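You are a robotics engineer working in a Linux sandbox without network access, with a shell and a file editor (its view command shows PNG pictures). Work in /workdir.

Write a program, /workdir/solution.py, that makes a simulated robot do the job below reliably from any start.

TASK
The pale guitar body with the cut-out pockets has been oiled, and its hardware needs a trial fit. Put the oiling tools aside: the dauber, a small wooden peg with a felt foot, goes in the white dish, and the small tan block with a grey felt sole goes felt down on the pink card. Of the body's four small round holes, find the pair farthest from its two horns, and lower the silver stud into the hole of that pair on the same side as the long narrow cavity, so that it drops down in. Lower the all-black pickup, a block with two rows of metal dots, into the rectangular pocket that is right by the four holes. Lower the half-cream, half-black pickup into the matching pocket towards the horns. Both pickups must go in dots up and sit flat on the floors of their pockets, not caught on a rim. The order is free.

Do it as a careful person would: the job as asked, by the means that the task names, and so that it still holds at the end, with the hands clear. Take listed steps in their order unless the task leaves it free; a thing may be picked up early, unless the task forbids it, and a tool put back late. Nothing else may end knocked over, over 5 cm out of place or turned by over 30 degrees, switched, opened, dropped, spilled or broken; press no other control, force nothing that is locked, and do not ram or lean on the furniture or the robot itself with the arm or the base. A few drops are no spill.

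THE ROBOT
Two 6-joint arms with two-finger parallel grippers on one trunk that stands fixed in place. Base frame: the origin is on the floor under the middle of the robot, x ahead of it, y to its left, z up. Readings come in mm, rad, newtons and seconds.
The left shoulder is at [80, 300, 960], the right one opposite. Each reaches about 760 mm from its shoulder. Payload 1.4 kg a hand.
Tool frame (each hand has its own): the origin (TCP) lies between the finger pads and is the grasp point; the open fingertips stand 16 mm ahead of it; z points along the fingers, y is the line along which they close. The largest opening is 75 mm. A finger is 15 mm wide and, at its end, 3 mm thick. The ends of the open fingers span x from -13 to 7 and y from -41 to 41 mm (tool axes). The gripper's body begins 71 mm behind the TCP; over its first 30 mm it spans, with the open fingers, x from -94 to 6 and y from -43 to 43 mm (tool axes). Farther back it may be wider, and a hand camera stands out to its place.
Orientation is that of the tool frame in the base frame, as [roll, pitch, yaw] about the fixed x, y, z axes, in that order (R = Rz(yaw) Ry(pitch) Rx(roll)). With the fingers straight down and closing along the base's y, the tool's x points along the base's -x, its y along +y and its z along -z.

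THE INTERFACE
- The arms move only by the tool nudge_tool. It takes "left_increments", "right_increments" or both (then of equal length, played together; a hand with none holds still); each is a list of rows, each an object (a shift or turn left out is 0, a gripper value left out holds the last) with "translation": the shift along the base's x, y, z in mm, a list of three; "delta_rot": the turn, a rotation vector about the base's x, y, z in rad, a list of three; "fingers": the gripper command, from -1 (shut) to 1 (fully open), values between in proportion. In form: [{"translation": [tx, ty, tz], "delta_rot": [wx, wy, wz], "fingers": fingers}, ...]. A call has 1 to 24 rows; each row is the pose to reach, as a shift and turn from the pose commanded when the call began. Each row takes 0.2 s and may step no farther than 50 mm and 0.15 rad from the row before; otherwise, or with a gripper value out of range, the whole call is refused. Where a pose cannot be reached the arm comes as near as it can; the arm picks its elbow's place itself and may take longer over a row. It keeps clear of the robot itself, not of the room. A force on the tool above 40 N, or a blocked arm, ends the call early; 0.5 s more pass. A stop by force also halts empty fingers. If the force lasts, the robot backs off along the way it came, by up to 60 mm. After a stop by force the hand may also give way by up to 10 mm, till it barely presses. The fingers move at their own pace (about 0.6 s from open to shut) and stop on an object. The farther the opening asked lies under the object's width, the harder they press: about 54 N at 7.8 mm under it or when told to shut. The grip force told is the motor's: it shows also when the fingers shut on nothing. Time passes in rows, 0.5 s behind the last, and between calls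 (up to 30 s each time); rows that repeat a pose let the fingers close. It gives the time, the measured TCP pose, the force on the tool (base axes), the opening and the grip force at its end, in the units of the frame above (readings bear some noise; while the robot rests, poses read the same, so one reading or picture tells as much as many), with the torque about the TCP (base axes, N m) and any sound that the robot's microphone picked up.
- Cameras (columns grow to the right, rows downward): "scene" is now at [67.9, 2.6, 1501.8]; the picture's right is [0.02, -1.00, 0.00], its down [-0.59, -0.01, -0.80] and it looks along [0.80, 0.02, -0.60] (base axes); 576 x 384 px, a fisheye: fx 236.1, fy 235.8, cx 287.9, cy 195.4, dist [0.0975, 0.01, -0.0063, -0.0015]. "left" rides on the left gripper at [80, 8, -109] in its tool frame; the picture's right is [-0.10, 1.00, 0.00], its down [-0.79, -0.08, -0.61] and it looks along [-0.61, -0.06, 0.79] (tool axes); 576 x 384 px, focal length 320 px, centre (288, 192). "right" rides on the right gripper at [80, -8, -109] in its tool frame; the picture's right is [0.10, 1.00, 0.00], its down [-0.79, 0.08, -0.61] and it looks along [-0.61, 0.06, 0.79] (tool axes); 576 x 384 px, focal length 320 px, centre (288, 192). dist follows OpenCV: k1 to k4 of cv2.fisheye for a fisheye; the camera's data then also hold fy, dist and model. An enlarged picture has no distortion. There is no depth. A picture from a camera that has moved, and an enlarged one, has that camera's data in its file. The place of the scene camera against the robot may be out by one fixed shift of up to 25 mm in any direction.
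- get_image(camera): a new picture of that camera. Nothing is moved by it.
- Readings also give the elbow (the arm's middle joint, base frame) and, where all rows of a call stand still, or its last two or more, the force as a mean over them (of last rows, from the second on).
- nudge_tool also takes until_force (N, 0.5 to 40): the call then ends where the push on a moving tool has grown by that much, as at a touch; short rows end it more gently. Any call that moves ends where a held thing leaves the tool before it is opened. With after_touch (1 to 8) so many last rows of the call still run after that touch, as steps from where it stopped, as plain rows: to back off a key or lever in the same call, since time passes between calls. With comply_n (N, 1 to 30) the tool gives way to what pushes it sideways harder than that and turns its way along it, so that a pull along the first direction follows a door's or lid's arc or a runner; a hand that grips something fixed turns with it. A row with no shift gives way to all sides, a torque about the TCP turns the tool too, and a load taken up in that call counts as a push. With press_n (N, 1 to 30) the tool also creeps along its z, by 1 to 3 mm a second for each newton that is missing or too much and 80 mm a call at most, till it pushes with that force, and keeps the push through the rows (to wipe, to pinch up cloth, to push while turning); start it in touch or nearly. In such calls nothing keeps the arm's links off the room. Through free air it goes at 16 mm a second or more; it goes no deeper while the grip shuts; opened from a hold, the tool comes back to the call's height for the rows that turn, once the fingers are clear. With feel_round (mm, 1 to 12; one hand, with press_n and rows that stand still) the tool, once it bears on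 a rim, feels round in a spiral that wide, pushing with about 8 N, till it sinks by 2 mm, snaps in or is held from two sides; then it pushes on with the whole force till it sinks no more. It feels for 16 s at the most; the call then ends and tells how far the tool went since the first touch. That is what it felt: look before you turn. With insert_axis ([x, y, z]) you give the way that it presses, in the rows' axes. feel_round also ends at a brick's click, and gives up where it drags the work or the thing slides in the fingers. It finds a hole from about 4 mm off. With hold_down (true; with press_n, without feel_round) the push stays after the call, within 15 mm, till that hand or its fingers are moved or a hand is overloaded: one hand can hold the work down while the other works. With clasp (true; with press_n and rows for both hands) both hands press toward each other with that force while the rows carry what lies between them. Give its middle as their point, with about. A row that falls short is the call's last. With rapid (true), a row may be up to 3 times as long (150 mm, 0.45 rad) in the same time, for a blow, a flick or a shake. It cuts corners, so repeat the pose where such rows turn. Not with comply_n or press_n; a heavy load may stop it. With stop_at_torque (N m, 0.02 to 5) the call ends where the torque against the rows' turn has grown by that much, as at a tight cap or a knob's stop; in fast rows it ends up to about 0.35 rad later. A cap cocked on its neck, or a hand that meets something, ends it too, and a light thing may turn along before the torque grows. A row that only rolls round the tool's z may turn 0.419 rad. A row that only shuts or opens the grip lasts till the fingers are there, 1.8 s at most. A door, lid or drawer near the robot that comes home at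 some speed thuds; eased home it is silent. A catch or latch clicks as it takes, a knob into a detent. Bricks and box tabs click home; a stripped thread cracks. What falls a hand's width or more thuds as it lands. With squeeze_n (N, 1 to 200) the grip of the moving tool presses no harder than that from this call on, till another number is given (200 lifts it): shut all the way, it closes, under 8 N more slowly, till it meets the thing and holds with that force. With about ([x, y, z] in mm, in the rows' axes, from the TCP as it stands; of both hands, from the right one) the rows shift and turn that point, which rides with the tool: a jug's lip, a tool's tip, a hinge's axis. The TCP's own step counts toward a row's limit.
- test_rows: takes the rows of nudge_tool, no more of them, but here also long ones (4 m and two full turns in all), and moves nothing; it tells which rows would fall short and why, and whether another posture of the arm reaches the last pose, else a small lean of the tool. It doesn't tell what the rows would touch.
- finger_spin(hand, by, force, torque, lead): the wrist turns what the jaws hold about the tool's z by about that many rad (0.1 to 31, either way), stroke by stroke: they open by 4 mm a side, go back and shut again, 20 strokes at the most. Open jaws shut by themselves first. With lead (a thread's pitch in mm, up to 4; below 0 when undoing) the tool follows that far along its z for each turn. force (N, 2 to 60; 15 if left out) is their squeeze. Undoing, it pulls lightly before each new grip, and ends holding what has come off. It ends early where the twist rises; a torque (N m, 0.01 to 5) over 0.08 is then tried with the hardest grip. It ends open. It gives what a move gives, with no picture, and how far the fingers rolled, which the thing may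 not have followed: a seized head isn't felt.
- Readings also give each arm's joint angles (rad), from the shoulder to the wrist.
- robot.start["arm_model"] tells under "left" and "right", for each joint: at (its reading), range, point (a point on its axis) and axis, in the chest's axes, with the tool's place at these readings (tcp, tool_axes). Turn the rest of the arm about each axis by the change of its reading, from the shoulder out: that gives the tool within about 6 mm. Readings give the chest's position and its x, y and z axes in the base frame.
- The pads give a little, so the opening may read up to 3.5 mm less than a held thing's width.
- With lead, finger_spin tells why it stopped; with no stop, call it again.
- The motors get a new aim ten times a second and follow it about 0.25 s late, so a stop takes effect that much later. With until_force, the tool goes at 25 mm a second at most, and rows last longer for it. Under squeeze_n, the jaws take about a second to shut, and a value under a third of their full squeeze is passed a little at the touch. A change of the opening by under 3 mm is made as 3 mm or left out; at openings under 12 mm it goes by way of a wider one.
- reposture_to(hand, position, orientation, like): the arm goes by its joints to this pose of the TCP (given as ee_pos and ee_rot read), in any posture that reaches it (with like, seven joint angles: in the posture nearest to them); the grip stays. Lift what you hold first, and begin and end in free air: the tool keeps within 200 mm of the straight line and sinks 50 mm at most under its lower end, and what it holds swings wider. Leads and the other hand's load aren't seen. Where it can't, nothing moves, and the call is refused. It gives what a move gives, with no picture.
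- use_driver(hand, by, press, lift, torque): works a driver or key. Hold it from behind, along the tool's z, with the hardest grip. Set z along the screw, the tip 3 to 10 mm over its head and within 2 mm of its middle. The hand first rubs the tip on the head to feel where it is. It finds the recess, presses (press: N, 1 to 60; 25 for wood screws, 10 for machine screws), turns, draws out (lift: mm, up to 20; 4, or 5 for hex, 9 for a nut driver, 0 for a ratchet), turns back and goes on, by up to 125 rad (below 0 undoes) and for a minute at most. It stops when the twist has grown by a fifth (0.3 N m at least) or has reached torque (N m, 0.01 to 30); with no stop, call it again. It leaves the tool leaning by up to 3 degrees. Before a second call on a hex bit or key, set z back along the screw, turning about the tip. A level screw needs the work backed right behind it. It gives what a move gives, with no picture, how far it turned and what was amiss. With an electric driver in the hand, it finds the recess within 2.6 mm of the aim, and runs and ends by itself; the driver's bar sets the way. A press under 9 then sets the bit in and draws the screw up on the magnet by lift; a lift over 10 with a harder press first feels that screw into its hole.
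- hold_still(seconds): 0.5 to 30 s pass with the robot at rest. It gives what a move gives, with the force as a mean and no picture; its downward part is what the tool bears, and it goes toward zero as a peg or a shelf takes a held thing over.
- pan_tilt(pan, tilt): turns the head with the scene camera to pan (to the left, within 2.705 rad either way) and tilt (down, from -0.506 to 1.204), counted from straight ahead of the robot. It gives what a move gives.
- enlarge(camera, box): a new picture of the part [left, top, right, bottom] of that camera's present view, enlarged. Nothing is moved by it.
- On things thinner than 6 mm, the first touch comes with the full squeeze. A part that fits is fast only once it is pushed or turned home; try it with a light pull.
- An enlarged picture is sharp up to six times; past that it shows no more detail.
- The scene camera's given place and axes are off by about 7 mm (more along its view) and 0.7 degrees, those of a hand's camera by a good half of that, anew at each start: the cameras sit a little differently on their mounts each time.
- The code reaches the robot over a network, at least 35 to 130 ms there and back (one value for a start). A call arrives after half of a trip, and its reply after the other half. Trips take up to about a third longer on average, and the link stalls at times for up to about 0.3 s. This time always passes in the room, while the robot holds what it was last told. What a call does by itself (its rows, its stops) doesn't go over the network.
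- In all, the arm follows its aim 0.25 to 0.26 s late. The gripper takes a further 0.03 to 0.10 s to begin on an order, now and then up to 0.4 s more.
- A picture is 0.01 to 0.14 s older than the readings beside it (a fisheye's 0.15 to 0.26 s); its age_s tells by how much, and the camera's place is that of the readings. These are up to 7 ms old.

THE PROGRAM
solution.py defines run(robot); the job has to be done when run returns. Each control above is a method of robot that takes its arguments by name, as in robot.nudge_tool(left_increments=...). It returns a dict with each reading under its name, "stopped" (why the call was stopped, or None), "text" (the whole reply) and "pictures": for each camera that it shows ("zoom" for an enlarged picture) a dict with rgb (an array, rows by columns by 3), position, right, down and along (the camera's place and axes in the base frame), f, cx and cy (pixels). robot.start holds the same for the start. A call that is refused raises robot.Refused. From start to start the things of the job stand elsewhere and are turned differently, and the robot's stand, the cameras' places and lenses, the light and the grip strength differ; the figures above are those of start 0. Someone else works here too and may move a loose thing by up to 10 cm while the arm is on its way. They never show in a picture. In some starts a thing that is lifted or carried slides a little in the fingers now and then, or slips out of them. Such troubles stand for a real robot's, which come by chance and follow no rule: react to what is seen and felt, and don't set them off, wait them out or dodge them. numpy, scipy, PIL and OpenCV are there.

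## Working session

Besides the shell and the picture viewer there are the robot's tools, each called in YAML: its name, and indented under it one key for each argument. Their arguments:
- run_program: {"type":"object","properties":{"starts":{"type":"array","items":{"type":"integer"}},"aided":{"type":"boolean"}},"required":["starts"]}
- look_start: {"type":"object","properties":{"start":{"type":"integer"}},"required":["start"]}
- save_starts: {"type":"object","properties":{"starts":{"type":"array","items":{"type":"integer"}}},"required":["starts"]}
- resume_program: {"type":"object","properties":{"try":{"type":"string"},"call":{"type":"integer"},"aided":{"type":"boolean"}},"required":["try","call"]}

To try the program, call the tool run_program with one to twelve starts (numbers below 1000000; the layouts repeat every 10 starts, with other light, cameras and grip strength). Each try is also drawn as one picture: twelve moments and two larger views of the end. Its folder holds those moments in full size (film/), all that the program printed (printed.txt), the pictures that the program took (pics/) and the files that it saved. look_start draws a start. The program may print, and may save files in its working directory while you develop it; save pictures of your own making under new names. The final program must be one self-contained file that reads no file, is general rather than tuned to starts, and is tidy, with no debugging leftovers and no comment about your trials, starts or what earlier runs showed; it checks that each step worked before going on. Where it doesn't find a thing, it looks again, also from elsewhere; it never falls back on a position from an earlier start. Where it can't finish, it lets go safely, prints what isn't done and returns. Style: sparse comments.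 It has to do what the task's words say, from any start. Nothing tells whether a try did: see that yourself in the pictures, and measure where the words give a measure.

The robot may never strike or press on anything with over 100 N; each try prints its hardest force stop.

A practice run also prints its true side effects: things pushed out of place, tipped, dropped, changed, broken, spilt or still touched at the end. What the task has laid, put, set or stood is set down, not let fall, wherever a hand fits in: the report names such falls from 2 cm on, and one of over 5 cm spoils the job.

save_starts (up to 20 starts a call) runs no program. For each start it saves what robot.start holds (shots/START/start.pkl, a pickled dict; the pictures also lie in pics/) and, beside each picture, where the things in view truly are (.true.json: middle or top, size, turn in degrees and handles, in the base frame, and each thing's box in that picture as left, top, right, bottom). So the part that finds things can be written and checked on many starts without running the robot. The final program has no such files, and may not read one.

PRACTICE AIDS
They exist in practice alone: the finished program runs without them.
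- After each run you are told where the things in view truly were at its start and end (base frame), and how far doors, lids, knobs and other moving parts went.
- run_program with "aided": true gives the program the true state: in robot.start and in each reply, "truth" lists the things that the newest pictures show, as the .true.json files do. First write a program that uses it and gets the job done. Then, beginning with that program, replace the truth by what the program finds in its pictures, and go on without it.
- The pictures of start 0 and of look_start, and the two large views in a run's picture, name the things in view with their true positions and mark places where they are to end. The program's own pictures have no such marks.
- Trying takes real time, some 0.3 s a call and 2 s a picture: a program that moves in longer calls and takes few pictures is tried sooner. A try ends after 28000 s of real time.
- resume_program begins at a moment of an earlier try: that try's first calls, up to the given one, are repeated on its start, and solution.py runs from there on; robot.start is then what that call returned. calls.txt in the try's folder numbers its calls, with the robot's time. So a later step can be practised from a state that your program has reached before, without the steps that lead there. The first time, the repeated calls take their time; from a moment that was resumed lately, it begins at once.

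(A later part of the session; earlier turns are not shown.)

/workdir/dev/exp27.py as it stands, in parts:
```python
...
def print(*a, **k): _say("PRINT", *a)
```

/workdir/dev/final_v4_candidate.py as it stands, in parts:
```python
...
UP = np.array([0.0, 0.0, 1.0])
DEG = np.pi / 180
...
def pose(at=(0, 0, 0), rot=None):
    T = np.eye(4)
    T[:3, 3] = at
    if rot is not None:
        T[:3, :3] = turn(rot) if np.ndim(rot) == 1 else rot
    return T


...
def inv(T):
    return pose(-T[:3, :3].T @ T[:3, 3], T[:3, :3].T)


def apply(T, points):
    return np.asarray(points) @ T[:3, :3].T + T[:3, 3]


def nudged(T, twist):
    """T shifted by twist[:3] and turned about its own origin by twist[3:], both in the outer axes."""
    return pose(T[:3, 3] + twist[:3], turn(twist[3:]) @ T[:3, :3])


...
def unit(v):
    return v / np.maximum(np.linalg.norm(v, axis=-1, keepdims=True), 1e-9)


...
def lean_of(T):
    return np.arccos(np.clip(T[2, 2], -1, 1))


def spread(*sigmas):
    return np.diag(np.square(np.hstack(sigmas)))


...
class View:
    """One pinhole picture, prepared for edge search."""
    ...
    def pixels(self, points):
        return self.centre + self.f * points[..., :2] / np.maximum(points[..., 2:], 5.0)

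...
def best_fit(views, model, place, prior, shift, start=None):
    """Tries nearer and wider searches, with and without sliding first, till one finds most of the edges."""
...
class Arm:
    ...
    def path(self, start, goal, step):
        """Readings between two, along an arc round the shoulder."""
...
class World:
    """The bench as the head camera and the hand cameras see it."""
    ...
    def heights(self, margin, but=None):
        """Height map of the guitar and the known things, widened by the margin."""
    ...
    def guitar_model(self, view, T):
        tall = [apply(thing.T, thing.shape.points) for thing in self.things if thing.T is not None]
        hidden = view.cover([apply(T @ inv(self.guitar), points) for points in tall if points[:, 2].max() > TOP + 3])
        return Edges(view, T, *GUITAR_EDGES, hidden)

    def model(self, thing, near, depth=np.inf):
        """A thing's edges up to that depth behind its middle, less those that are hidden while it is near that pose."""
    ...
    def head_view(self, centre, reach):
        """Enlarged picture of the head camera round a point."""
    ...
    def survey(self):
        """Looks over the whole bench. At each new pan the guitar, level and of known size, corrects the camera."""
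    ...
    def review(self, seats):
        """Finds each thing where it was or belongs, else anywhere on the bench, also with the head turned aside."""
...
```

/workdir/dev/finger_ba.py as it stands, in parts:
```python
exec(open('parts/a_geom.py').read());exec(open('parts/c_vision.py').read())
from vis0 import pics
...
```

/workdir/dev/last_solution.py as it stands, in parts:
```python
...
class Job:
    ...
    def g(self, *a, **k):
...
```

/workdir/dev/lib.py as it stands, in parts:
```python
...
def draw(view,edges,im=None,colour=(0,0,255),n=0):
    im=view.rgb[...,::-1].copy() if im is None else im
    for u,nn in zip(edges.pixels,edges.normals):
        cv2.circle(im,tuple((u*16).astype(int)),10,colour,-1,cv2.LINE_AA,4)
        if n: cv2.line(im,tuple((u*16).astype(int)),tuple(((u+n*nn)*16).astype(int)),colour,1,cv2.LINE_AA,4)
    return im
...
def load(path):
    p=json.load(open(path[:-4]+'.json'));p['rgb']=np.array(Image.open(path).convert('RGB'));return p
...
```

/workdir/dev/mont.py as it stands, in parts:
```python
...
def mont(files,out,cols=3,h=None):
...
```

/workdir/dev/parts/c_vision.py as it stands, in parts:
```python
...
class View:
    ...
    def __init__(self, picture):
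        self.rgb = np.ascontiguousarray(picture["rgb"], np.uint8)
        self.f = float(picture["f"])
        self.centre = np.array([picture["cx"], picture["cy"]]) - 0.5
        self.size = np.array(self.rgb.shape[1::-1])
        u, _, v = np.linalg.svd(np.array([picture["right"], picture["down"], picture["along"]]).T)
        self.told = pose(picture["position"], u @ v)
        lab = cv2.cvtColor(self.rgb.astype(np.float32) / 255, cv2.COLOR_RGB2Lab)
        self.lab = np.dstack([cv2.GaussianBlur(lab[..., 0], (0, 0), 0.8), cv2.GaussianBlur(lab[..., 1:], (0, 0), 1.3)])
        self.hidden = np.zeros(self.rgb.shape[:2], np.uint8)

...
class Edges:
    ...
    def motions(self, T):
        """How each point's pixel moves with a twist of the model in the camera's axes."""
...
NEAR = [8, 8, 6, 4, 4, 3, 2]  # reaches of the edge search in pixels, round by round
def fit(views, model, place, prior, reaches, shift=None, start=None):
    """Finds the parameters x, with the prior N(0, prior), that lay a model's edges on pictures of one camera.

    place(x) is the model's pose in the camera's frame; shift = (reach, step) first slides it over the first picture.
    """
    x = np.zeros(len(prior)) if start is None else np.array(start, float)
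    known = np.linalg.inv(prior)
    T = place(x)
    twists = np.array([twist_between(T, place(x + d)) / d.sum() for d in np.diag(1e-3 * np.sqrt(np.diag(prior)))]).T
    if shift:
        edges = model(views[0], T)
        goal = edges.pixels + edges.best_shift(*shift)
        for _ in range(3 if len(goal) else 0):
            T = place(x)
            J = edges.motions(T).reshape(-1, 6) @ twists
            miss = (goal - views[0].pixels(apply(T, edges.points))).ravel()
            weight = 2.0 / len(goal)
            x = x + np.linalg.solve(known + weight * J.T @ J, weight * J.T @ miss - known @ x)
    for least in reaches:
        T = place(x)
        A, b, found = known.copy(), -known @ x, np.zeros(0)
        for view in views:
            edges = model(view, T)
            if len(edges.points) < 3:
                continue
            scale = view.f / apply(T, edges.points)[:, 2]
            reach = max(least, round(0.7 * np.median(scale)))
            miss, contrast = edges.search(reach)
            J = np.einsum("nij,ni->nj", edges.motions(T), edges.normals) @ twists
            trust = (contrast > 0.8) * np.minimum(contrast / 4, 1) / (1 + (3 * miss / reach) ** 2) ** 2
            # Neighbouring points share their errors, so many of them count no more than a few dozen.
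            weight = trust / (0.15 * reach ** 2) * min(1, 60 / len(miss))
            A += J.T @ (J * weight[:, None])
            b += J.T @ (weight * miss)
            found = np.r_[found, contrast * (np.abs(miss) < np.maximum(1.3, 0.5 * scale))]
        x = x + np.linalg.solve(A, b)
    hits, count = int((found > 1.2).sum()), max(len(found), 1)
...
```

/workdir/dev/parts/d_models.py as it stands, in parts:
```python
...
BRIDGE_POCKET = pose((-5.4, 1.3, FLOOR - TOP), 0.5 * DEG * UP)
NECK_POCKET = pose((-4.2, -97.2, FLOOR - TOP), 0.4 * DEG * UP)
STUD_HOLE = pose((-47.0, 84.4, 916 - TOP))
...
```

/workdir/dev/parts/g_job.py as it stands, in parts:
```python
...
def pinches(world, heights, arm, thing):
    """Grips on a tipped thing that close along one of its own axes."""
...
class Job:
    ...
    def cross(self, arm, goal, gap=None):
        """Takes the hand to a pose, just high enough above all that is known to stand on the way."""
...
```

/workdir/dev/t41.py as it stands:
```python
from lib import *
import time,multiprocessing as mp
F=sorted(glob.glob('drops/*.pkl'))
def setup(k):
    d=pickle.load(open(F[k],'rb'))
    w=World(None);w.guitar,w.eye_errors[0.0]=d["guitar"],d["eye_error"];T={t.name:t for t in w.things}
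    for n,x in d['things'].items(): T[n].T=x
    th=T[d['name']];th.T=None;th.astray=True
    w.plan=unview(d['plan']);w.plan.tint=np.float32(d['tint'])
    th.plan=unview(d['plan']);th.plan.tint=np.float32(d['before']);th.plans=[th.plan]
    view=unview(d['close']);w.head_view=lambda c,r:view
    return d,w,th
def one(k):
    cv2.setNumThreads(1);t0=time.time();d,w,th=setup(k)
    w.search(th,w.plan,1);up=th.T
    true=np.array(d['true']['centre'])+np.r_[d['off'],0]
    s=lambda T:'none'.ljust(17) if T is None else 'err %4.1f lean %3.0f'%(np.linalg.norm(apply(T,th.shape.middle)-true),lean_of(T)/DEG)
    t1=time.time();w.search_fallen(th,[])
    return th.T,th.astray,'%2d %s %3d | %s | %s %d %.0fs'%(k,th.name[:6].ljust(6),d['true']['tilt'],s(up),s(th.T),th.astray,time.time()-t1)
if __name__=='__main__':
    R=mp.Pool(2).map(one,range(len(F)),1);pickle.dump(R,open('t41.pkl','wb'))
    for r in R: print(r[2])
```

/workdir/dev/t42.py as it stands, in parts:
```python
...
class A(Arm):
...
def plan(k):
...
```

```bash
cd /workdir/dev && for f in lib.py t42.py t55.py t56.py; do echo "=== $f"; cat $f | cut -c1-240; done; nproc; ls /workdir/runs | tail -32 | tr '\n' ' '
```

```text
=== lib.py
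import glob,sys,pickle
sys.path.insert(0,'/workdir/dev')
for f in sorted(glob.glob('/workdir/dev/parts/*.py')): exec(compile(open(f).read(),f,'exec'))
from mont import mont
np.set_printoptions(precision=2,suppress=True,linewidth=200)
def draw(view,edges,im=None,colour=(0,0,255),n=0):
    im=view.rgb[...,::-1].copy() if im is None else im
    for u,nn in zip(edges.pixels,edges.normals):
        cv2.circle(im,tuple((u*16).astype(int)),10,colour,-1,cv2.LINE_AA,4)
        if n: cv2.line(im,tuple((u*16).astype(int)),tuple(((u+n*nn)*16).astype(int)),colour,1,cv2.LINE_AA,4)
    return im
import json,os
from PIL import Image
def load(path):
    p=json.load(open(path[:-4]+'.json'));p['rgb']=np.array(Image.open(path).convert('RGB'));return p
def zooms(run): return [load(f) for f in sorted(glob.glob(f'/workdir/runs/{run}/pics/*_zoom.png'))]
TRUTH=pickle.load(open('/workdir/dev/truth.pkl','rb'))

def _view(v):
    _,png,f,c,told,hid=v
    view=View(dict(rgb=cv2.imdecode(np.frombuffer(png,np.uint8),1),f=f,cx=c[0]+.5,cy=c[1]+.5,position=told[:3,3],right=told[:3,0],down=told[:3,1],along=told[:3,2]))
    view.hidden=cv2.imdecode(np.frombuffer(hid,np.uint8),0);return view
def snap(path):
    d=pickle.load(open(path,'rb'));w=World(None);w.guitar,w.eye_errors[0.0]=d["guitar"],d["eye_error"]
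    T={t.name:t for t in w.things}
    for n,x in d['things'].items(): T[n].T=x
    def un(v):
        if isinstance(v,list): return [un(x) for x in v]
        if isinstance(v,tuple) and v and isinstance(v[0],str):
            if v[0]=='view': return _view(v)
            if v[0]=='thing': return T[v[1]]
            if v[0]=='arm':
                a=Arm.__new__(Arm);a.side=v[1];a.sign=1 if v[1]=='left' else -1;a.shoulder=np.array([60.,300*a.sign,960]);a.state=v[3];a.play=0.;a.calibrated=True;a.slack=np.zeros(6)
                for k,x in v[2].items(): setattr(a,k,un(x))
                return a
        return v
    return d['name'],w,un(d['args']),d['kw']
LAST=[]
_fit0=fit
def fit(views, model, place, prior, reaches, shift=None, start=None):
    r=_fit0(views, model, place, prior, reaches, shift, start);LAST[:]=[views,model,place(r.x),r,place(np.zeros(len(r.x)))];return r
def overlay(k=0,scale=1,crop=None):
    views,model,T,r,T0=LAST;v=views[k];e=model(v,T)
    im=cv2.resize(v.rgb[...,::-1],None,fx=scale,fy=scale,interpolation=cv2.INTER_CUBIC)
    if len(e.points)>2:
        sc=v.f/apply(T,e.points)[:,2];miss,con=e.search(max(2,round(.7*np.median(sc))))
        ok=(con>1.2)&(np.abs(miss)<np.maximum(1.3,.5*sc))
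        for u,o in zip(e.pixels,ok): cv2.circle(im,tuple((((u+.5)*scale-.5)*16).astype(int)),14,(0,200,0) if o else (0,0,255),-1,cv2.LINE_AA,4)
    if crop:
        lo=np.maximum((e.pixels.min(0)-15)*scale,0).astype(int);hi=((e.pixels.max(0)+15)*scale).astype(int);im=im[lo[1]:hi[1],lo[0]:hi[0]]
    return im
unview=_view
=== t42.py
from t41 import *
class A(Arm):
    def __init__(s,side):
        s.side=side;s.sign=1 if side=='left' else -1;s.shoulder=np.array([60.,300*s.sign,960]);s.error=np.zeros(23)
        st=pickle.load(open(sorted(glob.glob('/workdir/shots/*/start.pkl'))[0],'rb'));s.state=st
        s.lens=View(st['pictures'][side]);s.mount=inv(s.reading)@s.lens.told
def desc(T,arm): return 'at %s aside %.0f tilt %.0f room %.2f'%(apply(T,PAD).round(),wrap(bearing(T[:,1])-np.pi/2-arm.azimuth(T[:3,3]))/DEG,np.arcsin(np.cross(T[:3,1],UP)@T[:3,2])/DEG,arm.room(T))
R=pickle.load(open('t41.pkl','rb'))
def plan(k):
    cv2.setNumThreads(1);d,w,th=setup(k);th.T=R[k][0];arms=[A('left'),A('right')];out=''
    for step in range(4):
        t0=time.time();H=w.heights(2,but=th)
        o=[x for a in arms for x in rightings(w,H,a,th)]
        c,p,pl=min(o,key=lambda x:x[0],default=(np.inf,0,0))
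        out+='%2d %s lean %3.0f '%(k,th.name[:6],lean_of(th.T)/DEG)
        if c==np.inf: return out+'NONE %d'%sum(len(list(pinches(w,H,a,th))) for a in arms)
        T=pl@inv(p.tool)@th.T
        out+='cost %.1f %s w%.0f pick %s -> %s lean %.0f %.0fs\n'%(c,p.arm.side[0],p.width,desc(p.tool,p.arm),desc(pl,p.arm),lean_of(T)/DEG,time.time()-t0)
        q=round(lean_of(T)/(90*DEG))
        if q==0: return out[:-1]
        goal=q*90*DEG if th.period else 96*DEG if th.name=='dauber' else 86*DEG
        T=pose(rot=unit(np.cross(UP,T[:3,2]))*(goal-lean_of(T))+1e-9)@pose(rot=T[:3,:3]);T[:3,3]=apply(pl@inv(p.tool)@th.T,th.shape.middle)-T[:3,:3]@th.shape.middle
        th.T=raised(T,BENCH-apply(T,th.shape.points)[:,2].min())
    return out
if __name__=='__main__':
    for r in mp.Pool(2).map(plan,[k for k,r in enumerate(R) if r[0] is not None and lean_of(r[0])>8*DEG],1): print(r)
=== t55.py
from t54 import *
def one2(a):
    k,x,y,yaw,att=a
    cv2.setNumThreads(1);j=job(FIRST[k]);w=j.world;th=j.black
    j.dauber.T=j.goal(j.dauber);j.block.T=j.goal(j.block);j.cream.T=j.goal(j.cream)
    R0={'side':turn([90*DEG,0,0]),'back':turn([np.pi,0,0]),'end':turn([0,90*DEG,0])}[att]
    arm=j.arms[0];sh=arm.shoulder+arm.error[:3]
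    th.T=rest(th,pose((sh[0]+x,sh[1]+y,0),turn(yaw*DEG*UP)@R0)@pose(-th.shape.middle));th.astray=True
    try: p,s=j.choose(th);return '%s%d[%.1f]'%(s.func.__name__[0],p.width,p.cost)
    except Failed: return '---'
if __name__=='__main__':
    P=mp.Pool(2)
    for att in ('side','back'):
      for x in (660,680,695):
        print(att,x,*P.map(one2,[(0,x,-20,yaw,att) for yaw in range(0,180,30)],1),flush=True)
=== t56.py
from t54 import *
for seed in eval(sys.argv[1]):
    j,w,th,att,g=case(seed);H=w.heights(2,but=th)
    print(seed,att,'yaw',bearing(th.T[:,0])/DEG,apply(th.T,th.shape.middle), g)
    points=apply(th.T,th.shape.points)
    T = pose([*points.mean(0)[:2], points[:,2].min()], bearing(th.T[:, 0]) * UP)
    kinds = [(a, np.ptp(points @ T[:3, :3] @ turn(a * UP)[:, 1]), 0) for a in np.arange(0, 180, 15) * DEG]
    for rise in (0,5.5,10,15):
        G=grips(w,H,j.arms,th,raised(T,rise),kinds=kinds);print(rise,len(G),[(round(p.cost,1),round(p.width),desc(p.tool,p.arm)) for p in sorted(G.values(),key=lambda p:p.cost)[:2]])
    D=list(j.drags(th,H));print(len(D),[(round(c,1),s.round()) for c,p,s in sorted(D,key=lambda o:o[0])[:3]])
    im=np.uint8(np.clip((H-890)*4,0,255));im=cv2.cvtColor(im,cv2.COLOR_GRAY2BGR)
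    for p in points: im[w.cell(p)]=(0,0,255)
    cv2.imwrite('v%d.png'%seed,im[::-1,::-1])
2
066_start110 067_start106 068_start106 069_start106 070_start106 071_start106 072_start201 072_start203 072_start206 073_start203 073_start207 074_start203 075_start111 075_start112 076_start113 076_start114 076_start115 076_start116 076_start117 076_start118 076_start119 076_start120 077_start121 077_start122 077_start123 077_start124 077_start125 077_start126 077_start127 077_start128 077_start129 077_start130 
```

```bash
cd /workdir && for r in 067 068 069 070 071; do d=runs/${r}_start106; echo "== $d"; head -3 $d/calls.txt; cat $d/printed.txt | cut -c1-200 | head -12; sed -n '/======== experiment\|^def run/,$p' $d/solution.py | tail -32 | cut -c1-200 | md5sum; done; tail -40 runs/071_start106/solution.py | cut -c1-220; cat dev/mkplans.py dev/t54.py dev/t41.py | cut -c1-220
```

```text
== runs/067_start106
1 2.0 s nudge_tool
2 6.2 s nudge_tool
3 8.1 s nudge_tool
Everything is in place.
5472e50ae2362a7a35a8c009270df0f4  -
== runs/068_start106
1 2.0 s nudge_tool
2 6.2 s nudge_tool
3 8.1 s nudge_tool
start 238.1 [682.3, 232.8, 927.2] [3.019, 0.85, 2.665] [4.9, 0.6, 1.7] 74.9 0.0 None
[{'name': 'black pickup', 'centre': [686.0, 230.0, 910.0], 'size': [34.0, 67.0, 20.0], 'yaw': -19.0, 'tilt': 0, 'foot_top_z': [900.0, 919.0]}]
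Traceback (most recent call last):
  File "solution.py", line 10, in run
    r = robot.get_image(camera="left"); show("img", r)
                                        ~~~~^^^^^^^^^^
  File "solution.py", line 3, in show
    print(tag, r["time_s"], r["left_ee_pos"], r["left_ee_rot"], r["left_contact_force"], r["left_finger_gap"], r["left_gripper_force"], r.get("stopped"))
e5b272bbeeac6b9f1449011864696e72  -
== runs/069_start106
1 2.0 s nudge_tool
2 6.2 s nudge_tool
3 8.1 s nudge_tool
start 238.1 [682.3, 232.8, 927.2] [3.019, 0.85, 2.665] [4.9, 0.6, 1.7] 74.9 0.0 None
[{'name': 'black pickup', 'centre': [686.0, 230.0, 910.0], 'size': [34.0, 67.0, 20.0], 'yaw': -19.0, 'tilt': 0, 'foot_top_z': [900.0, 919.0]}]
img None None None None None None None
[{'name': 'black pickup', 'centre': [686.0, 230.0, 910.0], 'size': [34.0, 67.0, 20.0], 'yaw': -19.0, 'tilt': 0, 'foot_top_z': [900.0, 919.0]}]
closed 240.1 [682.3, 232.5, 927.2] [3.019, 0.85, 2.667] [2.0, -0.6, -0.2] 66.2 58.8 None
[{'name': 'black pickup', 'centre': [686.0, 231.0, 910.0], 'size': [34.0, 67.0, 20.0], 'yaw': -19.0, 'tilt': 0, 'foot_top_z': [900.0, 920.0]}]
img None None None None None None None
[{'name': 'black pickup', 'centre': [686.0, 231.0, 910.0], 'size': [34.0, 67.0, 20.0], 'yaw': -19.0, 'tilt': 0, 'foot_top_z': [900.0, 920.0]}]
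lift 241.5 [677.6, 232.9, 931.3] [3.033, 0.829, 2.676] [-5.6, 0.7, -2.4] 66.2 59.2 None
[{'name': 'black pickup', 'centre': [681.0, 231.0, 914.0], 'size': [34.0, 67.0, 20.0], 'yaw': -19.0, 'tilt': 1, 'foot_top_z': [903.0, 924.0]}]
img None None None None None None None
[{'name': 'black pickup', 'centre': [681.0, 231.0, 914.0], 'size': [34.0, 67.0, 20.0], 'yaw': -19.0, 'tilt': 1, 'foot_top_z': [903.0, 924.0]}]
e5b272bbeeac6b9f1449011864696e72  -
== runs/070_start106
1 2.0 s nudge_tool
2 6.2 s nudge_tool
3 8.1 s nudge_tool
start 241.5 [678.6, 232.4, 992.4] [3.012, 0.861, 2.66] [-14.1, 2.1, -4.7] 66.2 58.8 None
[{'name': 'black pickup', 'centre': [683.0, 231.0, 976.0], 'size': [34.0, 67.0, 20.0], 'yaw': -19.0, 'tilt': 1, 'foot_top_z': [966.0, 986.0]}]
img None None None None None None None
[{'name': 'black pickup', 'centre': [683.0, 231.0, 975.0], 'size': [34.0, 67.0, 20.0], 'yaw': -19.0, 'tilt': 1, 'foot_top_z': [965.0, 985.0]}]
94c62ba83e50409751090e611678ef0d  -
== runs/071_start106
1 2.0 s nudge_tool
2 6.2 s nudge_tool
3 8.1 s nudge_tool
start 244.5 [680.0, 232.5, 994.1] [3.007, 0.868, 2.658] [-6.9, 1.6, -2.8] 66.2 58.9 None
[{'name': 'black pickup', 'centre': [685.0, 231.0, 977.0], 'size': [34.0, 67.0, 20.0], 'yaw': -19.0, 'tilt': 1, 'foot_top_z': [966.0, 987.0]}]
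img None None None None None None None
[{'name': 'black pickup', 'centre': [685.0, 231.0, 977.0], 'size': [34.0, 67.0, 20.0], 'yaw': -19.0, 'tilt': 1, 'foot_top_z': [966.0, 987.0]}]
94c62ba83e50409751090e611678ef0d  -
def show(tag, r):
    print(tag, *[r.get(k) for k in ("time_s", "left_ee_pos", "left_ee_rot", "left_contact_force", "left_finger_gap", "left_gripper_force", "stopped")])
    t = r.get("truth")
    if t:
        if isinstance(t, dict): t = sum((v if isinstance(v, list) else [v] for v in t.values()), [])
        print([x for x in t if x["name"] == "black pickup"])
def run(robot):
    show("start", robot.start)
    show("img", robot.enlarge(camera="left", box=[96, 110, 480, 366]))
from t22 import *
import multiprocessing as mp
cv2.setNumThreads(1)
def one(run):
    n=int(run.split('start')[1]);out=f'/workdir/dev/plans/{n}.pkl'
    if os.path.exists(out): return
    try: w=world(run)
    except Exception as e: print(run,e);return
    p=w.plan
    pickle.dump(dict(run=run,png=cv2.imencode('.png',p.rgb)[1].tobytes(),f=p.f,c=p.centre,told=p.told,guitar=w.guitar),open(out,'wb'))
if __name__=='__main__':
    os.makedirs('plans',exist_ok=True)
    runs={}
    for d in sorted(glob.glob('/workdir/runs/0[3-9]*')):
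        if os.path.exists(d+'/trace.txt') and len(glob.glob(d+'/pics/*zoom.png'))>4: runs[d.split('start')[1]]=d.split('/')[-1]
    print(len(runs))
    with mp.Pool() as P: P.map(one,list(runs.values()),1)
from t50 import *
def rest(th,T,level=BENCH):
    return raised(T,level-apply(T,th.shape.points)[:,2].min())
def case(seed):
    cv2.setNumThreads(1);rng=np.random.default_rng(seed);j=job(FIRST[seed%len(FIRST)]);w=j.world
    th=[j.cream,j.black,j.block][seed//len(FIRST)%3]
    j.dauber.T=j.goal(j.dauber)
    def erase(t):
        m=w.plan.cover([apply(inv(w.plan.told)@t.T,t.shape.points)],8);w.plan.tint[m>0]=0
    if th is not j.block: j.block.T=j.goal(j.block)
    if th is j.black: erase(j.cream);j.cream.T=j.goal(j.cream)
    erase(th);g=w.guitar[:3,3]
    xr,yr={j.cream:((-130,60),(-330,-30)),j.black:((-130,110),(60,420)),j.block:((-130,70),(100,480))}[th]
    att=rng.choice(['side','side','side','back','back','end'])
    R0={'side':turn([rng.choice([-90,90])*DEG,0,0]),'back':turn([np.pi,0,0]),'end':turn([0,rng.choice([-90,90])*DEG,0])}[att]
    h=w.heights(1,but=th)
    while True:
        Rm=turn(rng.uniform(0,7)*UP)@R0
        T=pose((g[0]+rng.uniform(*xr),g[1]+rng.uniform(*yr),0),Rm)@pose(-th.shape.middle)
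        z=h[w.cell(apply(T,th.shape.skin))]
        if z.max()==BENCH or (z.max()==TOP and (z==TOP).mean()>.8): th.T=rest(th,T,z.max());break
    th.astray=True
    return j,w,th,att,g
def one(seed):
    j,w,th,att,g=case(seed);m=apply(th.T,th.shape.middle)
    far=min(np.linalg.norm((m-a.shoulder)[:2]) for a in j.arms)
    line='%d %s %s at %s far %.0f:'%(seed,th.name[:5],att,(m-g).round(),far);bad=False;t0=time.time()
    for hop in range(8):
        try: pick,seq=j.choose(th)
        except Failed as e: line+=' FAIL';bad=True;break
        n=seq.func.__name__
        line+=' %s-%s%d[%.1f]'%(n,pick.arm.side[0],pick.width,pick.cost)
        if n=='drag':
            c=apply(th.T,th.shape.middle);T=th.T
            if SQUARE:
                yaws=np.arange(-45,46,1)*DEG
                ws=[np.ptp((apply(T,th.shape.points)@turn(a*UP).T)@pick.tool[:3,1]) for a in yaws]
                k=45
                while 0<k<90 and min(ws[k-1],ws[k+1])<ws[k]-1e-6: k+=1 if ws[k+1]<ws[k-1] else -1
                T=pose(c,yaws[k]*UP)@pose(-c)@T
            th.T=pose(seq.args[1])@T;line+='>%s'%seq.args[1][:2].round()
        elif n=='lay':
            T=seq.args[1]@inv(pick.tool)@th.T;q=round(lean_of(T)/(90*DEG));c=apply(T,th.shape.middle)
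            if q==0: break
            k=np.abs(T[2,:3]).argmax();v=T[:3,k]*np.sign(T[2,k])
            th.T=rest(th,pose(c,np.cross(v,UP)/max(np.linalg.norm(np.cross(v,UP)),1e-9)*np.arccos(min(v[2],1)))@pose(-c)@T)
        else: break
    else: line+=' LOOP';bad=True
    return bad,line+' %.0fs'%(time.time()-t0)
SQUARE=True
if __name__=='__main__':
    R_=mp.Pool(2).map(one,eval(sys.argv[1]),1)
    print('bad',sum(r[0] for r in R_),'of',len(R_))
    for r in R_:
        if r[0] or 'drag' in r[1] or len(sys.argv)>2: print(r[1])
from lib import *
import time,multiprocessing as mp
F=sorted(glob.glob('drops/*.pkl'))
def setup(k):
    d=pickle.load(open(F[k],'rb'))
    w=World(None);w.guitar,w.eye_errors[0.0]=d["guitar"],d["eye_error"];T={t.name:t for t in w.things}
    for n,x in d['things'].items(): T[n].T=x
    th=T[d['name']];th.T=None;th.astray=True
    w.plan=unview(d['plan']);w.plan.tint=np.float32(d['tint'])
    th.plan=unview(d['plan']);th.plan.tint=np.float32(d['before']);th.plans=[th.plan]
    view=unview(d['close']);w.head_view=lambda c,r:view
    return d,w,th
def one(k):
    cv2.setNumThreads(1);t0=time.time();d,w,th=setup(k)
    w.search(th,w.plan,1);up=th.T
    true=np.array(d['true']['centre'])+np.r_[d['off'],0]
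    s=lambda T:'none'.ljust(17) if T is None else 'err %4.1f lean %3.0f'%(np.linalg.norm(apply(T,th.shape.middle)-true),lean_of(T)/DEG)
    t1=time.time();w.search_fallen(th,[])
    return th.T,th.astray,'%2d %s %3d | %s | %s %d %.0fs'%(k,th.name[:6].ljust(6),d['true']['tilt'],s(up),s(th.T),th.astray,time.time()-t1)
if __name__=='__main__':
    R=mp.Pool(2).map(one,range(len(F)),1);pickle.dump(R,open('t41.pkl','wb'))
    for r in R: print(r[2])
```

```bash
cd /workdir/dev && cat t22.py t50.py | cut -c1-220; sed -n 36,80p drop.py | cut -c1-250; wc -l drop.py; for k in 277 319 323 324 325 326 327 328 329 331 332 336; do python3 -c "
import json;d=json.load(open('/workdir/runs/077_start129/pics/${k}_zoom.json'));print($k,round(d['f']),[round(x,2) for x in d['along']])"; done
```

```text
from lib import *
import lib
def world(run):
    w=World(None);Z=zooms4(run);w.take_tiles=lambda:[View(z) for z in Z];w.survey();return w
def zooms4(run): return [load(f) for f in sorted(glob.glob(f'/workdir/runs/{run}/pics/*_zoom.png'))[:4]]
if __name__=='__main__':
    w=world(sys.argv[1]);th=w.things[int(sys.argv[2])];ims=[]
    for merit,T in w.candidates(th,5):
        T2,share=w.refine(th,T,w.plan,w.plan.told)
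        print('%.2f %.2f'%(merit,share),T[:3,3],bearing(T[:,0])/DEG,T2[:3,3],bearing(T2[:,0])/DEG)
        ims.append(overlay(0,4,True))
    cv2.imwrite('/workdir/m.png',w.plan.rgb[::-1,::-1,::-1]);mont(ims,'/workdir/m1.png',3)
from t42 import *
FIRST=[k for k,f in enumerate(F) if f.endswith('_0.pkl')]
def job(k):
    d,w,th=setup(k);w.plan=th.plan
    J=Job.__new__(Job);J.world=w;J.arms=[A('left'),A('right')];J.dauber,J.block,J.cream,J.black,J.stud,J.dish,J.card=w.things
    J.seats={J.cream:NECK_POCKET,J.black:BRIDGE_POCKET,J.stud:STUD_HOLE};J.holders={J.dauber:J.dish,J.block:J.card};J.setbacks=Counter()
    for a in J.arms: a.error[:2]=-np.array(d['off'])*-1
    th.astray=False
    return J
def one(seed):
    cv2.setNumThreads(1);rng=np.random.default_rng(seed);j=job(FIRST[seed%len(FIRST)]);w=j.world
    th=[j.cream,j.black,j.block][seed//len(FIRST)%3]
    j.dauber.T=j.goal(j.dauber)
    def erase(t):
        m=w.plan.cover([apply(inv(w.plan.told)@t.T,t.shape.points)],8);w.plan.tint[m>0]=0
    if th is not j.block: j.block.T=j.goal(j.block)
    if th is j.black: erase(j.cream);j.cream.T=j.goal(j.cream)
    erase(th);g=w.guitar[:3,3]
    xr,yr={j.cream:((-130,40),(-330,-30)),j.black:((-130,60),(60,420)),j.block:((-130,40),(100,480))}[th]
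    while True:
        T=pose((g[0]+rng.uniform(*xr),g[1]+rng.uniform(*yr),0),rng.uniform(0,7)*UP);h=w.heights(3,but=th)
        p=apply(T,box(np.linspace(-1,1,9),np.linspace(-1,1,5),[0])*th.shape.points.max(0));z=h[w.cell(p)]
        if z.max()==BENCH or (z.max()==TOP and (z==TOP).mean()>.8): th.T=raised(T,z.max());break
    line='%d g%s %s at %s yaw %.0f:'%(seed,g[:2].round(),th.name[:5],(th.T[:3,3]-g).round(),bearing(th.T[:,0])/DEG%180);bad=False;worst=0;t0=time.time()
    for hop in range(5):
        try:
            pick,seq=j.choose(th);place,spot=seq.args if seq.func.__name__=='put' else (None,None)
            if seq.func.__name__=='drag': spot=pose(seq.args[1])@th.T;line+=' DRAG'
        except Failed as e:
            line+=' FAIL picks %s'%sorted({(k[0][0],g_.width) for k,g_ in grips(w,w.heights(2,but=th),j.arms,th,th.T).items()});bad=True;break
        line+=' %s%d[%.1f %.1f]'%(pick.arm.side[0],pick.width,pick.cost,place.cost if place else 0)
        worst=max(worst,pick.cost,place.cost if place else 0)
        if spot is None: break
        line+='>%s'%(spot[:3,3]-g).round();th.T=spot
    else: line+=' LOOP';bad=True
    return bad,worst,line+' %.0fs'%(time.time()-t0)
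if __name__=='__main__':
    R_=mp.Pool(2).map(one,eval(sys.argv[1]),1)
    print('bad',sum(r[0] for r in R_),'of',len(R_))
    for r in sorted(R_,key=lambda r:(-r[0],-r[1]))[:int(sys.argv[2])]: print(r[2])
    t = job.robot.get_image(camera="scene").get("truth") or []
    if isinstance(t, dict): t = t["things"]
    return next((x for x in t if x["name"] == NAMES[th.name]), None)
38 drop.py
277 717 [0.7, -0.0, -0.72]
319 717 [0.7, -0.0, -0.72]
323 1591 [0.7, -0.0, -0.72]
324 1297 [0.7, -0.0, -0.72]
325 1818 [0.7, -0.0, -0.72]
326 1856 [0.7, -0.0, -0.72]
327 1824 [0.7, -0.0, -0.72]
328 1856 [0.7, -0.0, -0.72]
329 1730 [0.7, -0.0, -0.72]
331 1589 [0.7, -0.0, -0.72]
332 1300 [0.7, -0.0, -0.72]
336 717 [0.7, -0.0, -0.72]
```

```bash
cd /workdir/dev && cat > t61.py <<'E'
from t42 import *
P='/workdir/runs/077_start129/pics/%03d_zoom.png'
def build():
    J=Job.__new__(Job);w=J.world=World(None)
    J.arms=[A('left'),A('right')];J.dauber,J.block,J.cream,J.black,J.stud,J.dish,J.card=w.things
    J.seats={J.cream:NECK_POCKET,J.black:BRIDGE_POCKET,J.stud:STUD_HOLE};J.holders={J.dauber:J.dish,J.block:J.card};J.setbacks=Counter()
    J.play={J.cream:3.0,J.black:3.0,J.stud:0.35}
    def serve(first,last):
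        V=[View(load(P%k)) for k in range(first,last+1) if os.path.exists(P%k)]
        w.take_tiles=lambda:V[:4]
        def hv(c,r):
            eye=V[0].told@w.eye_error
            return min(V[4:],key=lambda v:np.linalg.norm(v.pixels(apply(inv(eye),c))-v.size/2))
        w.head_view=hv
    w.aim_head=lambda pan:None
    for a,b in ((240,250),(277,293),(319,332)):
        serve(a,b)
        if a>250: J.black.T=None;J.black.astray=True
        w.review(J.seats)
        print(a,J.black.astray,J.black.T is not None and (apply(J.black.T,J.black.shape.middle),lean_of(J.black.T)/DEG),w.guitar[:3,3])
    for a in J.arms: a.error[:2]=w.guitar[:2,3]-[569,-56]
    return J
if __name__=='__main__':
    J=build();w=J.world
    print(J.black.T)
    pickle.dump(dict(guitar=w.guitar,things={t.name:t.T for t in w.things},plan=w.plan,err=J.arms[0].error),open('s129.pkl','wb'))
    v=w.head_view(J.black.T[:3,3],90)
    cv2.imwrite('/workdir/m.png',draw(v,w.model(J.black,J.black.T)(v,inv(v.told@w.eye_error)@J.black.T)))
    H=w.heights(2,but=J.black)
    print([len(list(pinches(w,H,a,J.black))) for a in J.arms])
E
time python3 t61.py
```

```text
240 False (array([472.03, 102.15, 951.21]), np.float64(6.300594991727494e-05)) [583.75 -48.1  942.  ]
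277 False (array([509.11,  55.68, 951.2 ]), np.float64(1.6444841801656834e-05)) [583.75 -48.11 942.  ]
319 True (array([536.71, -52.96, 942.54]), np.float64(89.59877841280519)) [583.75 -48.11 942.  ]
[[  0.73  -0.64   0.26 534.33]
 [  0.2   -0.17  -0.97 -44.07]
 [  0.66   0.75   0.01 942.47]
 [  0.     0.     0.     1.  ]]
[0, 0]
real	0m56.494s
user	0m54.749s
sys	0m0.460s
```

View /workdir/m.png

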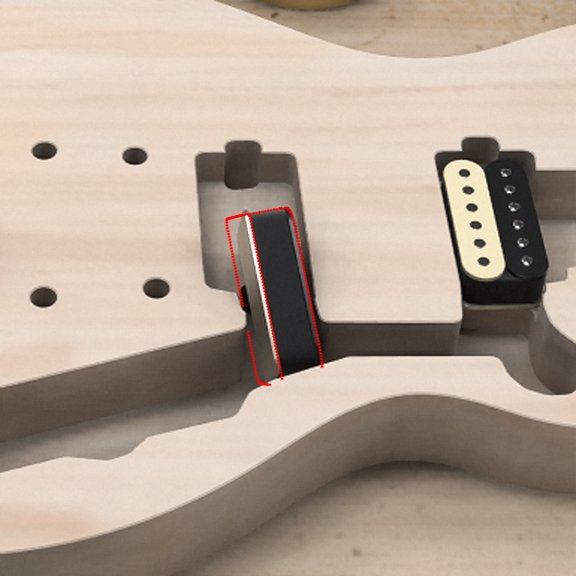

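```bash
cd /workdir/dev && cat > t62.py <<'E'
from t42 import *
R_='/workdir/runs/077_start129/pics/'
d=pickle.load(open('s129.pkl','rb'));w=World(None);w.guitar=d['guitar'];w.plan=d['plan']
for t in w.things: t.T=d['things'][t.name]
th=w.things[3];w.things[4].T=None
head=View(load(R_+'473_zoom.png'))
def eye_for(view,prior,reach):
    f=best_fit([view],w.guitar_model,lambda x:inv(nudged(view.told,x))@w.guitar,prior,(reach,3))
    print('guitar',f.share,f.hits,f.x[:3],f.x[3:]/DEG);return nudged(view.told,f.x)
eh=w.plan.told.copy();eh[:3,:3]=head.told[:3,:3]
tiles=[View(load(R_+'%d_zoom.png'%k)) for k in range(462,466)]
w.take_tiles=lambda:tiles;g=w.guitar;w.guitar=None;keep={t:t.T for t in w.things}
for t in w.things: t.T=None
w.survey();print(w.guitar[:3,3],g[:3,3])
for t in w.things: t.T=None if keep[t] is None else w.guitar@inv(g)@keep[t]
eh=head.told@w.eye_error
hand=View(load(R_+'424_left.png'))
hand.told=pose((14.7,7.9,0))@hand.told
best=max((best_fit([hand],w.guitar_model,lambda x:inv(nudged(hand.told,x))@w.guitar,spread([12]*3,[3*DEG]*3),(60,3),np.r_[0,0,0,hand.told[:3,2]*r*DEG]) for r in (0,3,-3,6,-6)),key=lambda f:f.hits)
print(best.share,best.hits,best.x);ea=nudged(hand.told,best.x)
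pickle.dump((w.guitar,{t.name:t.T for t in w.things},head,eh,hand,ea,w.eye_errors),open('s129b.pkl','wb'))
ims=[]
for v,e in ((head,eh),(hand,ea)):
    im=draw(v,w.guitar_model(v,inv(e)@w.guitar),colour=(0,200,0));ims.append(draw(v,w.model(th,th.T)(v,inv(e)@th.T),im))
mont(ims,'/workdir/m.png',2)
E
time python3 t62.py
```

```text
[583.75 -48.1  942.  ] [583.75 -48.11 942.  ]
0.9521531100478469 597 [ 3.66 -8.97 -4.04  0.03 -0.03 -0.02]
real	0m6.251s
user	0m5.944s
sys	0m0.377s
```

View /workdir/m.png

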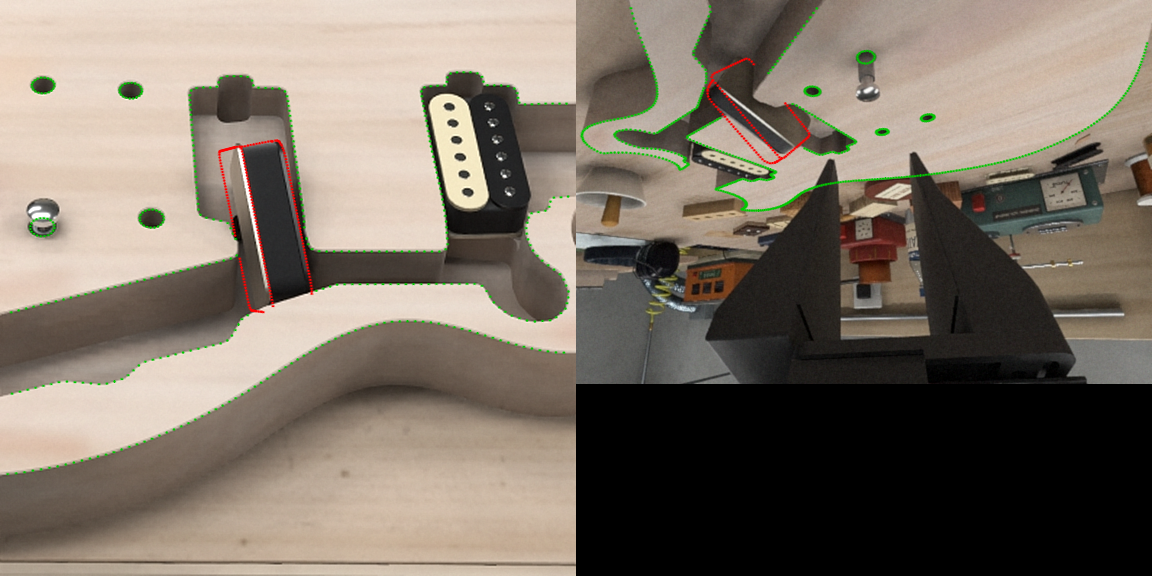

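```bash
cd /workdir/dev && cp -r parts parts_old_14 && python3 - <<'E'
p='parts/c_vision.py';s=open(p).read()
s=s.replace('''        self.told = pose(picture["position"], u @ v)
''','''        self.told, self.beside = pose(picture["position"], u @ v), np.eye(4)
''')
s=s.replace('''    """Finds the parameters x, with the prior N(0, prior), that lay a model's edges on pictures of one camera.

    place(x) is the model's pose in the camera's frame; shift = (reach, step) first slides it over the first picture.
    """''','''    """Finds the parameters x, with the prior N(0, prior), that lay a model's edges on pictures.

    place(x) is the model's pose in the first picture's camera, and a view's beside is that camera's pose in its own.
    shift = (reach, step) first slides the model over the first picture.
    """''')
s=s.replace('''    for least in reaches:
        T = place(x)
        A, b, found = known.copy(), -known @ x, np.zeros(0)
        for view in views:
            edges = model(view, T)
''','''    for least in reaches:
        placed = place(x)
        A, b, found = known.copy(), -known @ x, np.zeros(0)
        for view in views:
            T = view.beside @ placed
            edges = model(view, T)
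''')
s=s.replace('''edges.motions(T), edges.normals) @ twists''','''edges.motions(T), edges.normals) @ np.kron(np.eye(2), view.beside[:3, :3]) @ twists''')
open(p,'w').write(s)
E
cat > t63.py <<'E'
from t42 import *
g,things,head,eh,hand,ea,ee=pickle.load(open('s129b.pkl','rb'));w=World(None);w.guitar=g;w.eye_errors=ee
for t in w.things: t.T=things[t.name]
th=w.things[3];T0=th.T;true=np.array([527,-64,935])+np.r_[g[:2,3]-[569,-56],0];print(true)
head.beside=np.eye(4);hand.beside=inv(ea)@eh;middle=pose(th.shape.middle)
def joint(T):
    for reaches in ([12,12]+NEAR[:-1],NEAR[4:]):
        f=fit([head,hand],w.model(th,T),lambda x:inv(eh)@nudged(T@middle,x)@inv(middle),spread([5]*3,[10*DEG]*3),reaches)
        T=nudged(T@middle,f.x)@inv(middle)
    return T,f
ray=unit(eh[:3,3]-T0[:3,3]);out=[];t0=time.time()
for d in (-10,0,10):
  for r in [np.zeros(3)]+[s*20*DEG*a for a in (unit(np.cross(ray,UP)),np.cross(ray,unit(np.cross(ray,UP)))) for s in (1,-1)]:
    T,f=joint(nudged(T0@middle,np.r_[d*ray,r])@inv(middle));out.append((f.share,f.hits,f.merit,T))
print(time.time()-t0)
out.sort(key=lambda o:-o[0])
for s,h,m,T in out: print('%.2f %d %.2f'%(s,h,m),apply(T,th.shape.middle)-true,'lean %.0f slope %.0f'%(lean_of(T)/DEG,np.arcsin(T[2,0])/DEG))
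T=out[0][3]
mont([cv2.resize(draw(v,w.model(th,T)(v,inv(e)@T))[c],None,fx=k,fy=k) for v,e,c,k in ((head,eh,np.s_[80:380,100:400],2),(hand,ea,np.s_[20:220,80:280],3))],'/workdir/m.png',2)
E
time python3 t63.py
```

```text
[541.75 -56.1  935.  ]
1.4580078125
0.78 268 0.57 [-0.24  0.84 -0.2 ] lean 88 slope 24
0.61 215 0.50 [-1.24  1.9   0.59] lean 91 slope 22
0.60 208 0.49 [ 0.43 -0.23 -0.06] lean 78 slope 28
0.50 246 0.35 [-11.63   2.87  12.04] lean 83 slope 52
0.50 157 0.39 [ 2.68  1.68 -1.4 ] lean 83 slope 52
0.46 259 0.36 [-8.54  1.64 13.02] lean 78 slope 44
0.45 270 0.37 [-0.67 -0.18  1.02] lean 78 slope 26
0.45 165 0.34 [-3.27  2.53  6.45] lean 83 slope 53
0.38 134 0.32 [-10.95   3.69  13.19] lean 89 slope 42
0.38 125 0.32 [-4.51  3.12  6.15] lean 90 slope 41
0.36 109 0.29 [ 2.14  4.43 -0.86] lean 110 slope 43
0.34 122 0.31 [-10.6    3.54  11.76] lean 92 slope 23
0.33 120 0.25 [-12.8    5.64  14.9 ] lean 106 slope 43
0.33 101 0.24 [-4.84  4.51  6.29] lean 107 slope 42
0.27 99 0.21 [-3.5   2.89  5.02] lean 93 slope 19
real	0m2.214s
user	0m2.241s
sys	0m0.100s
```

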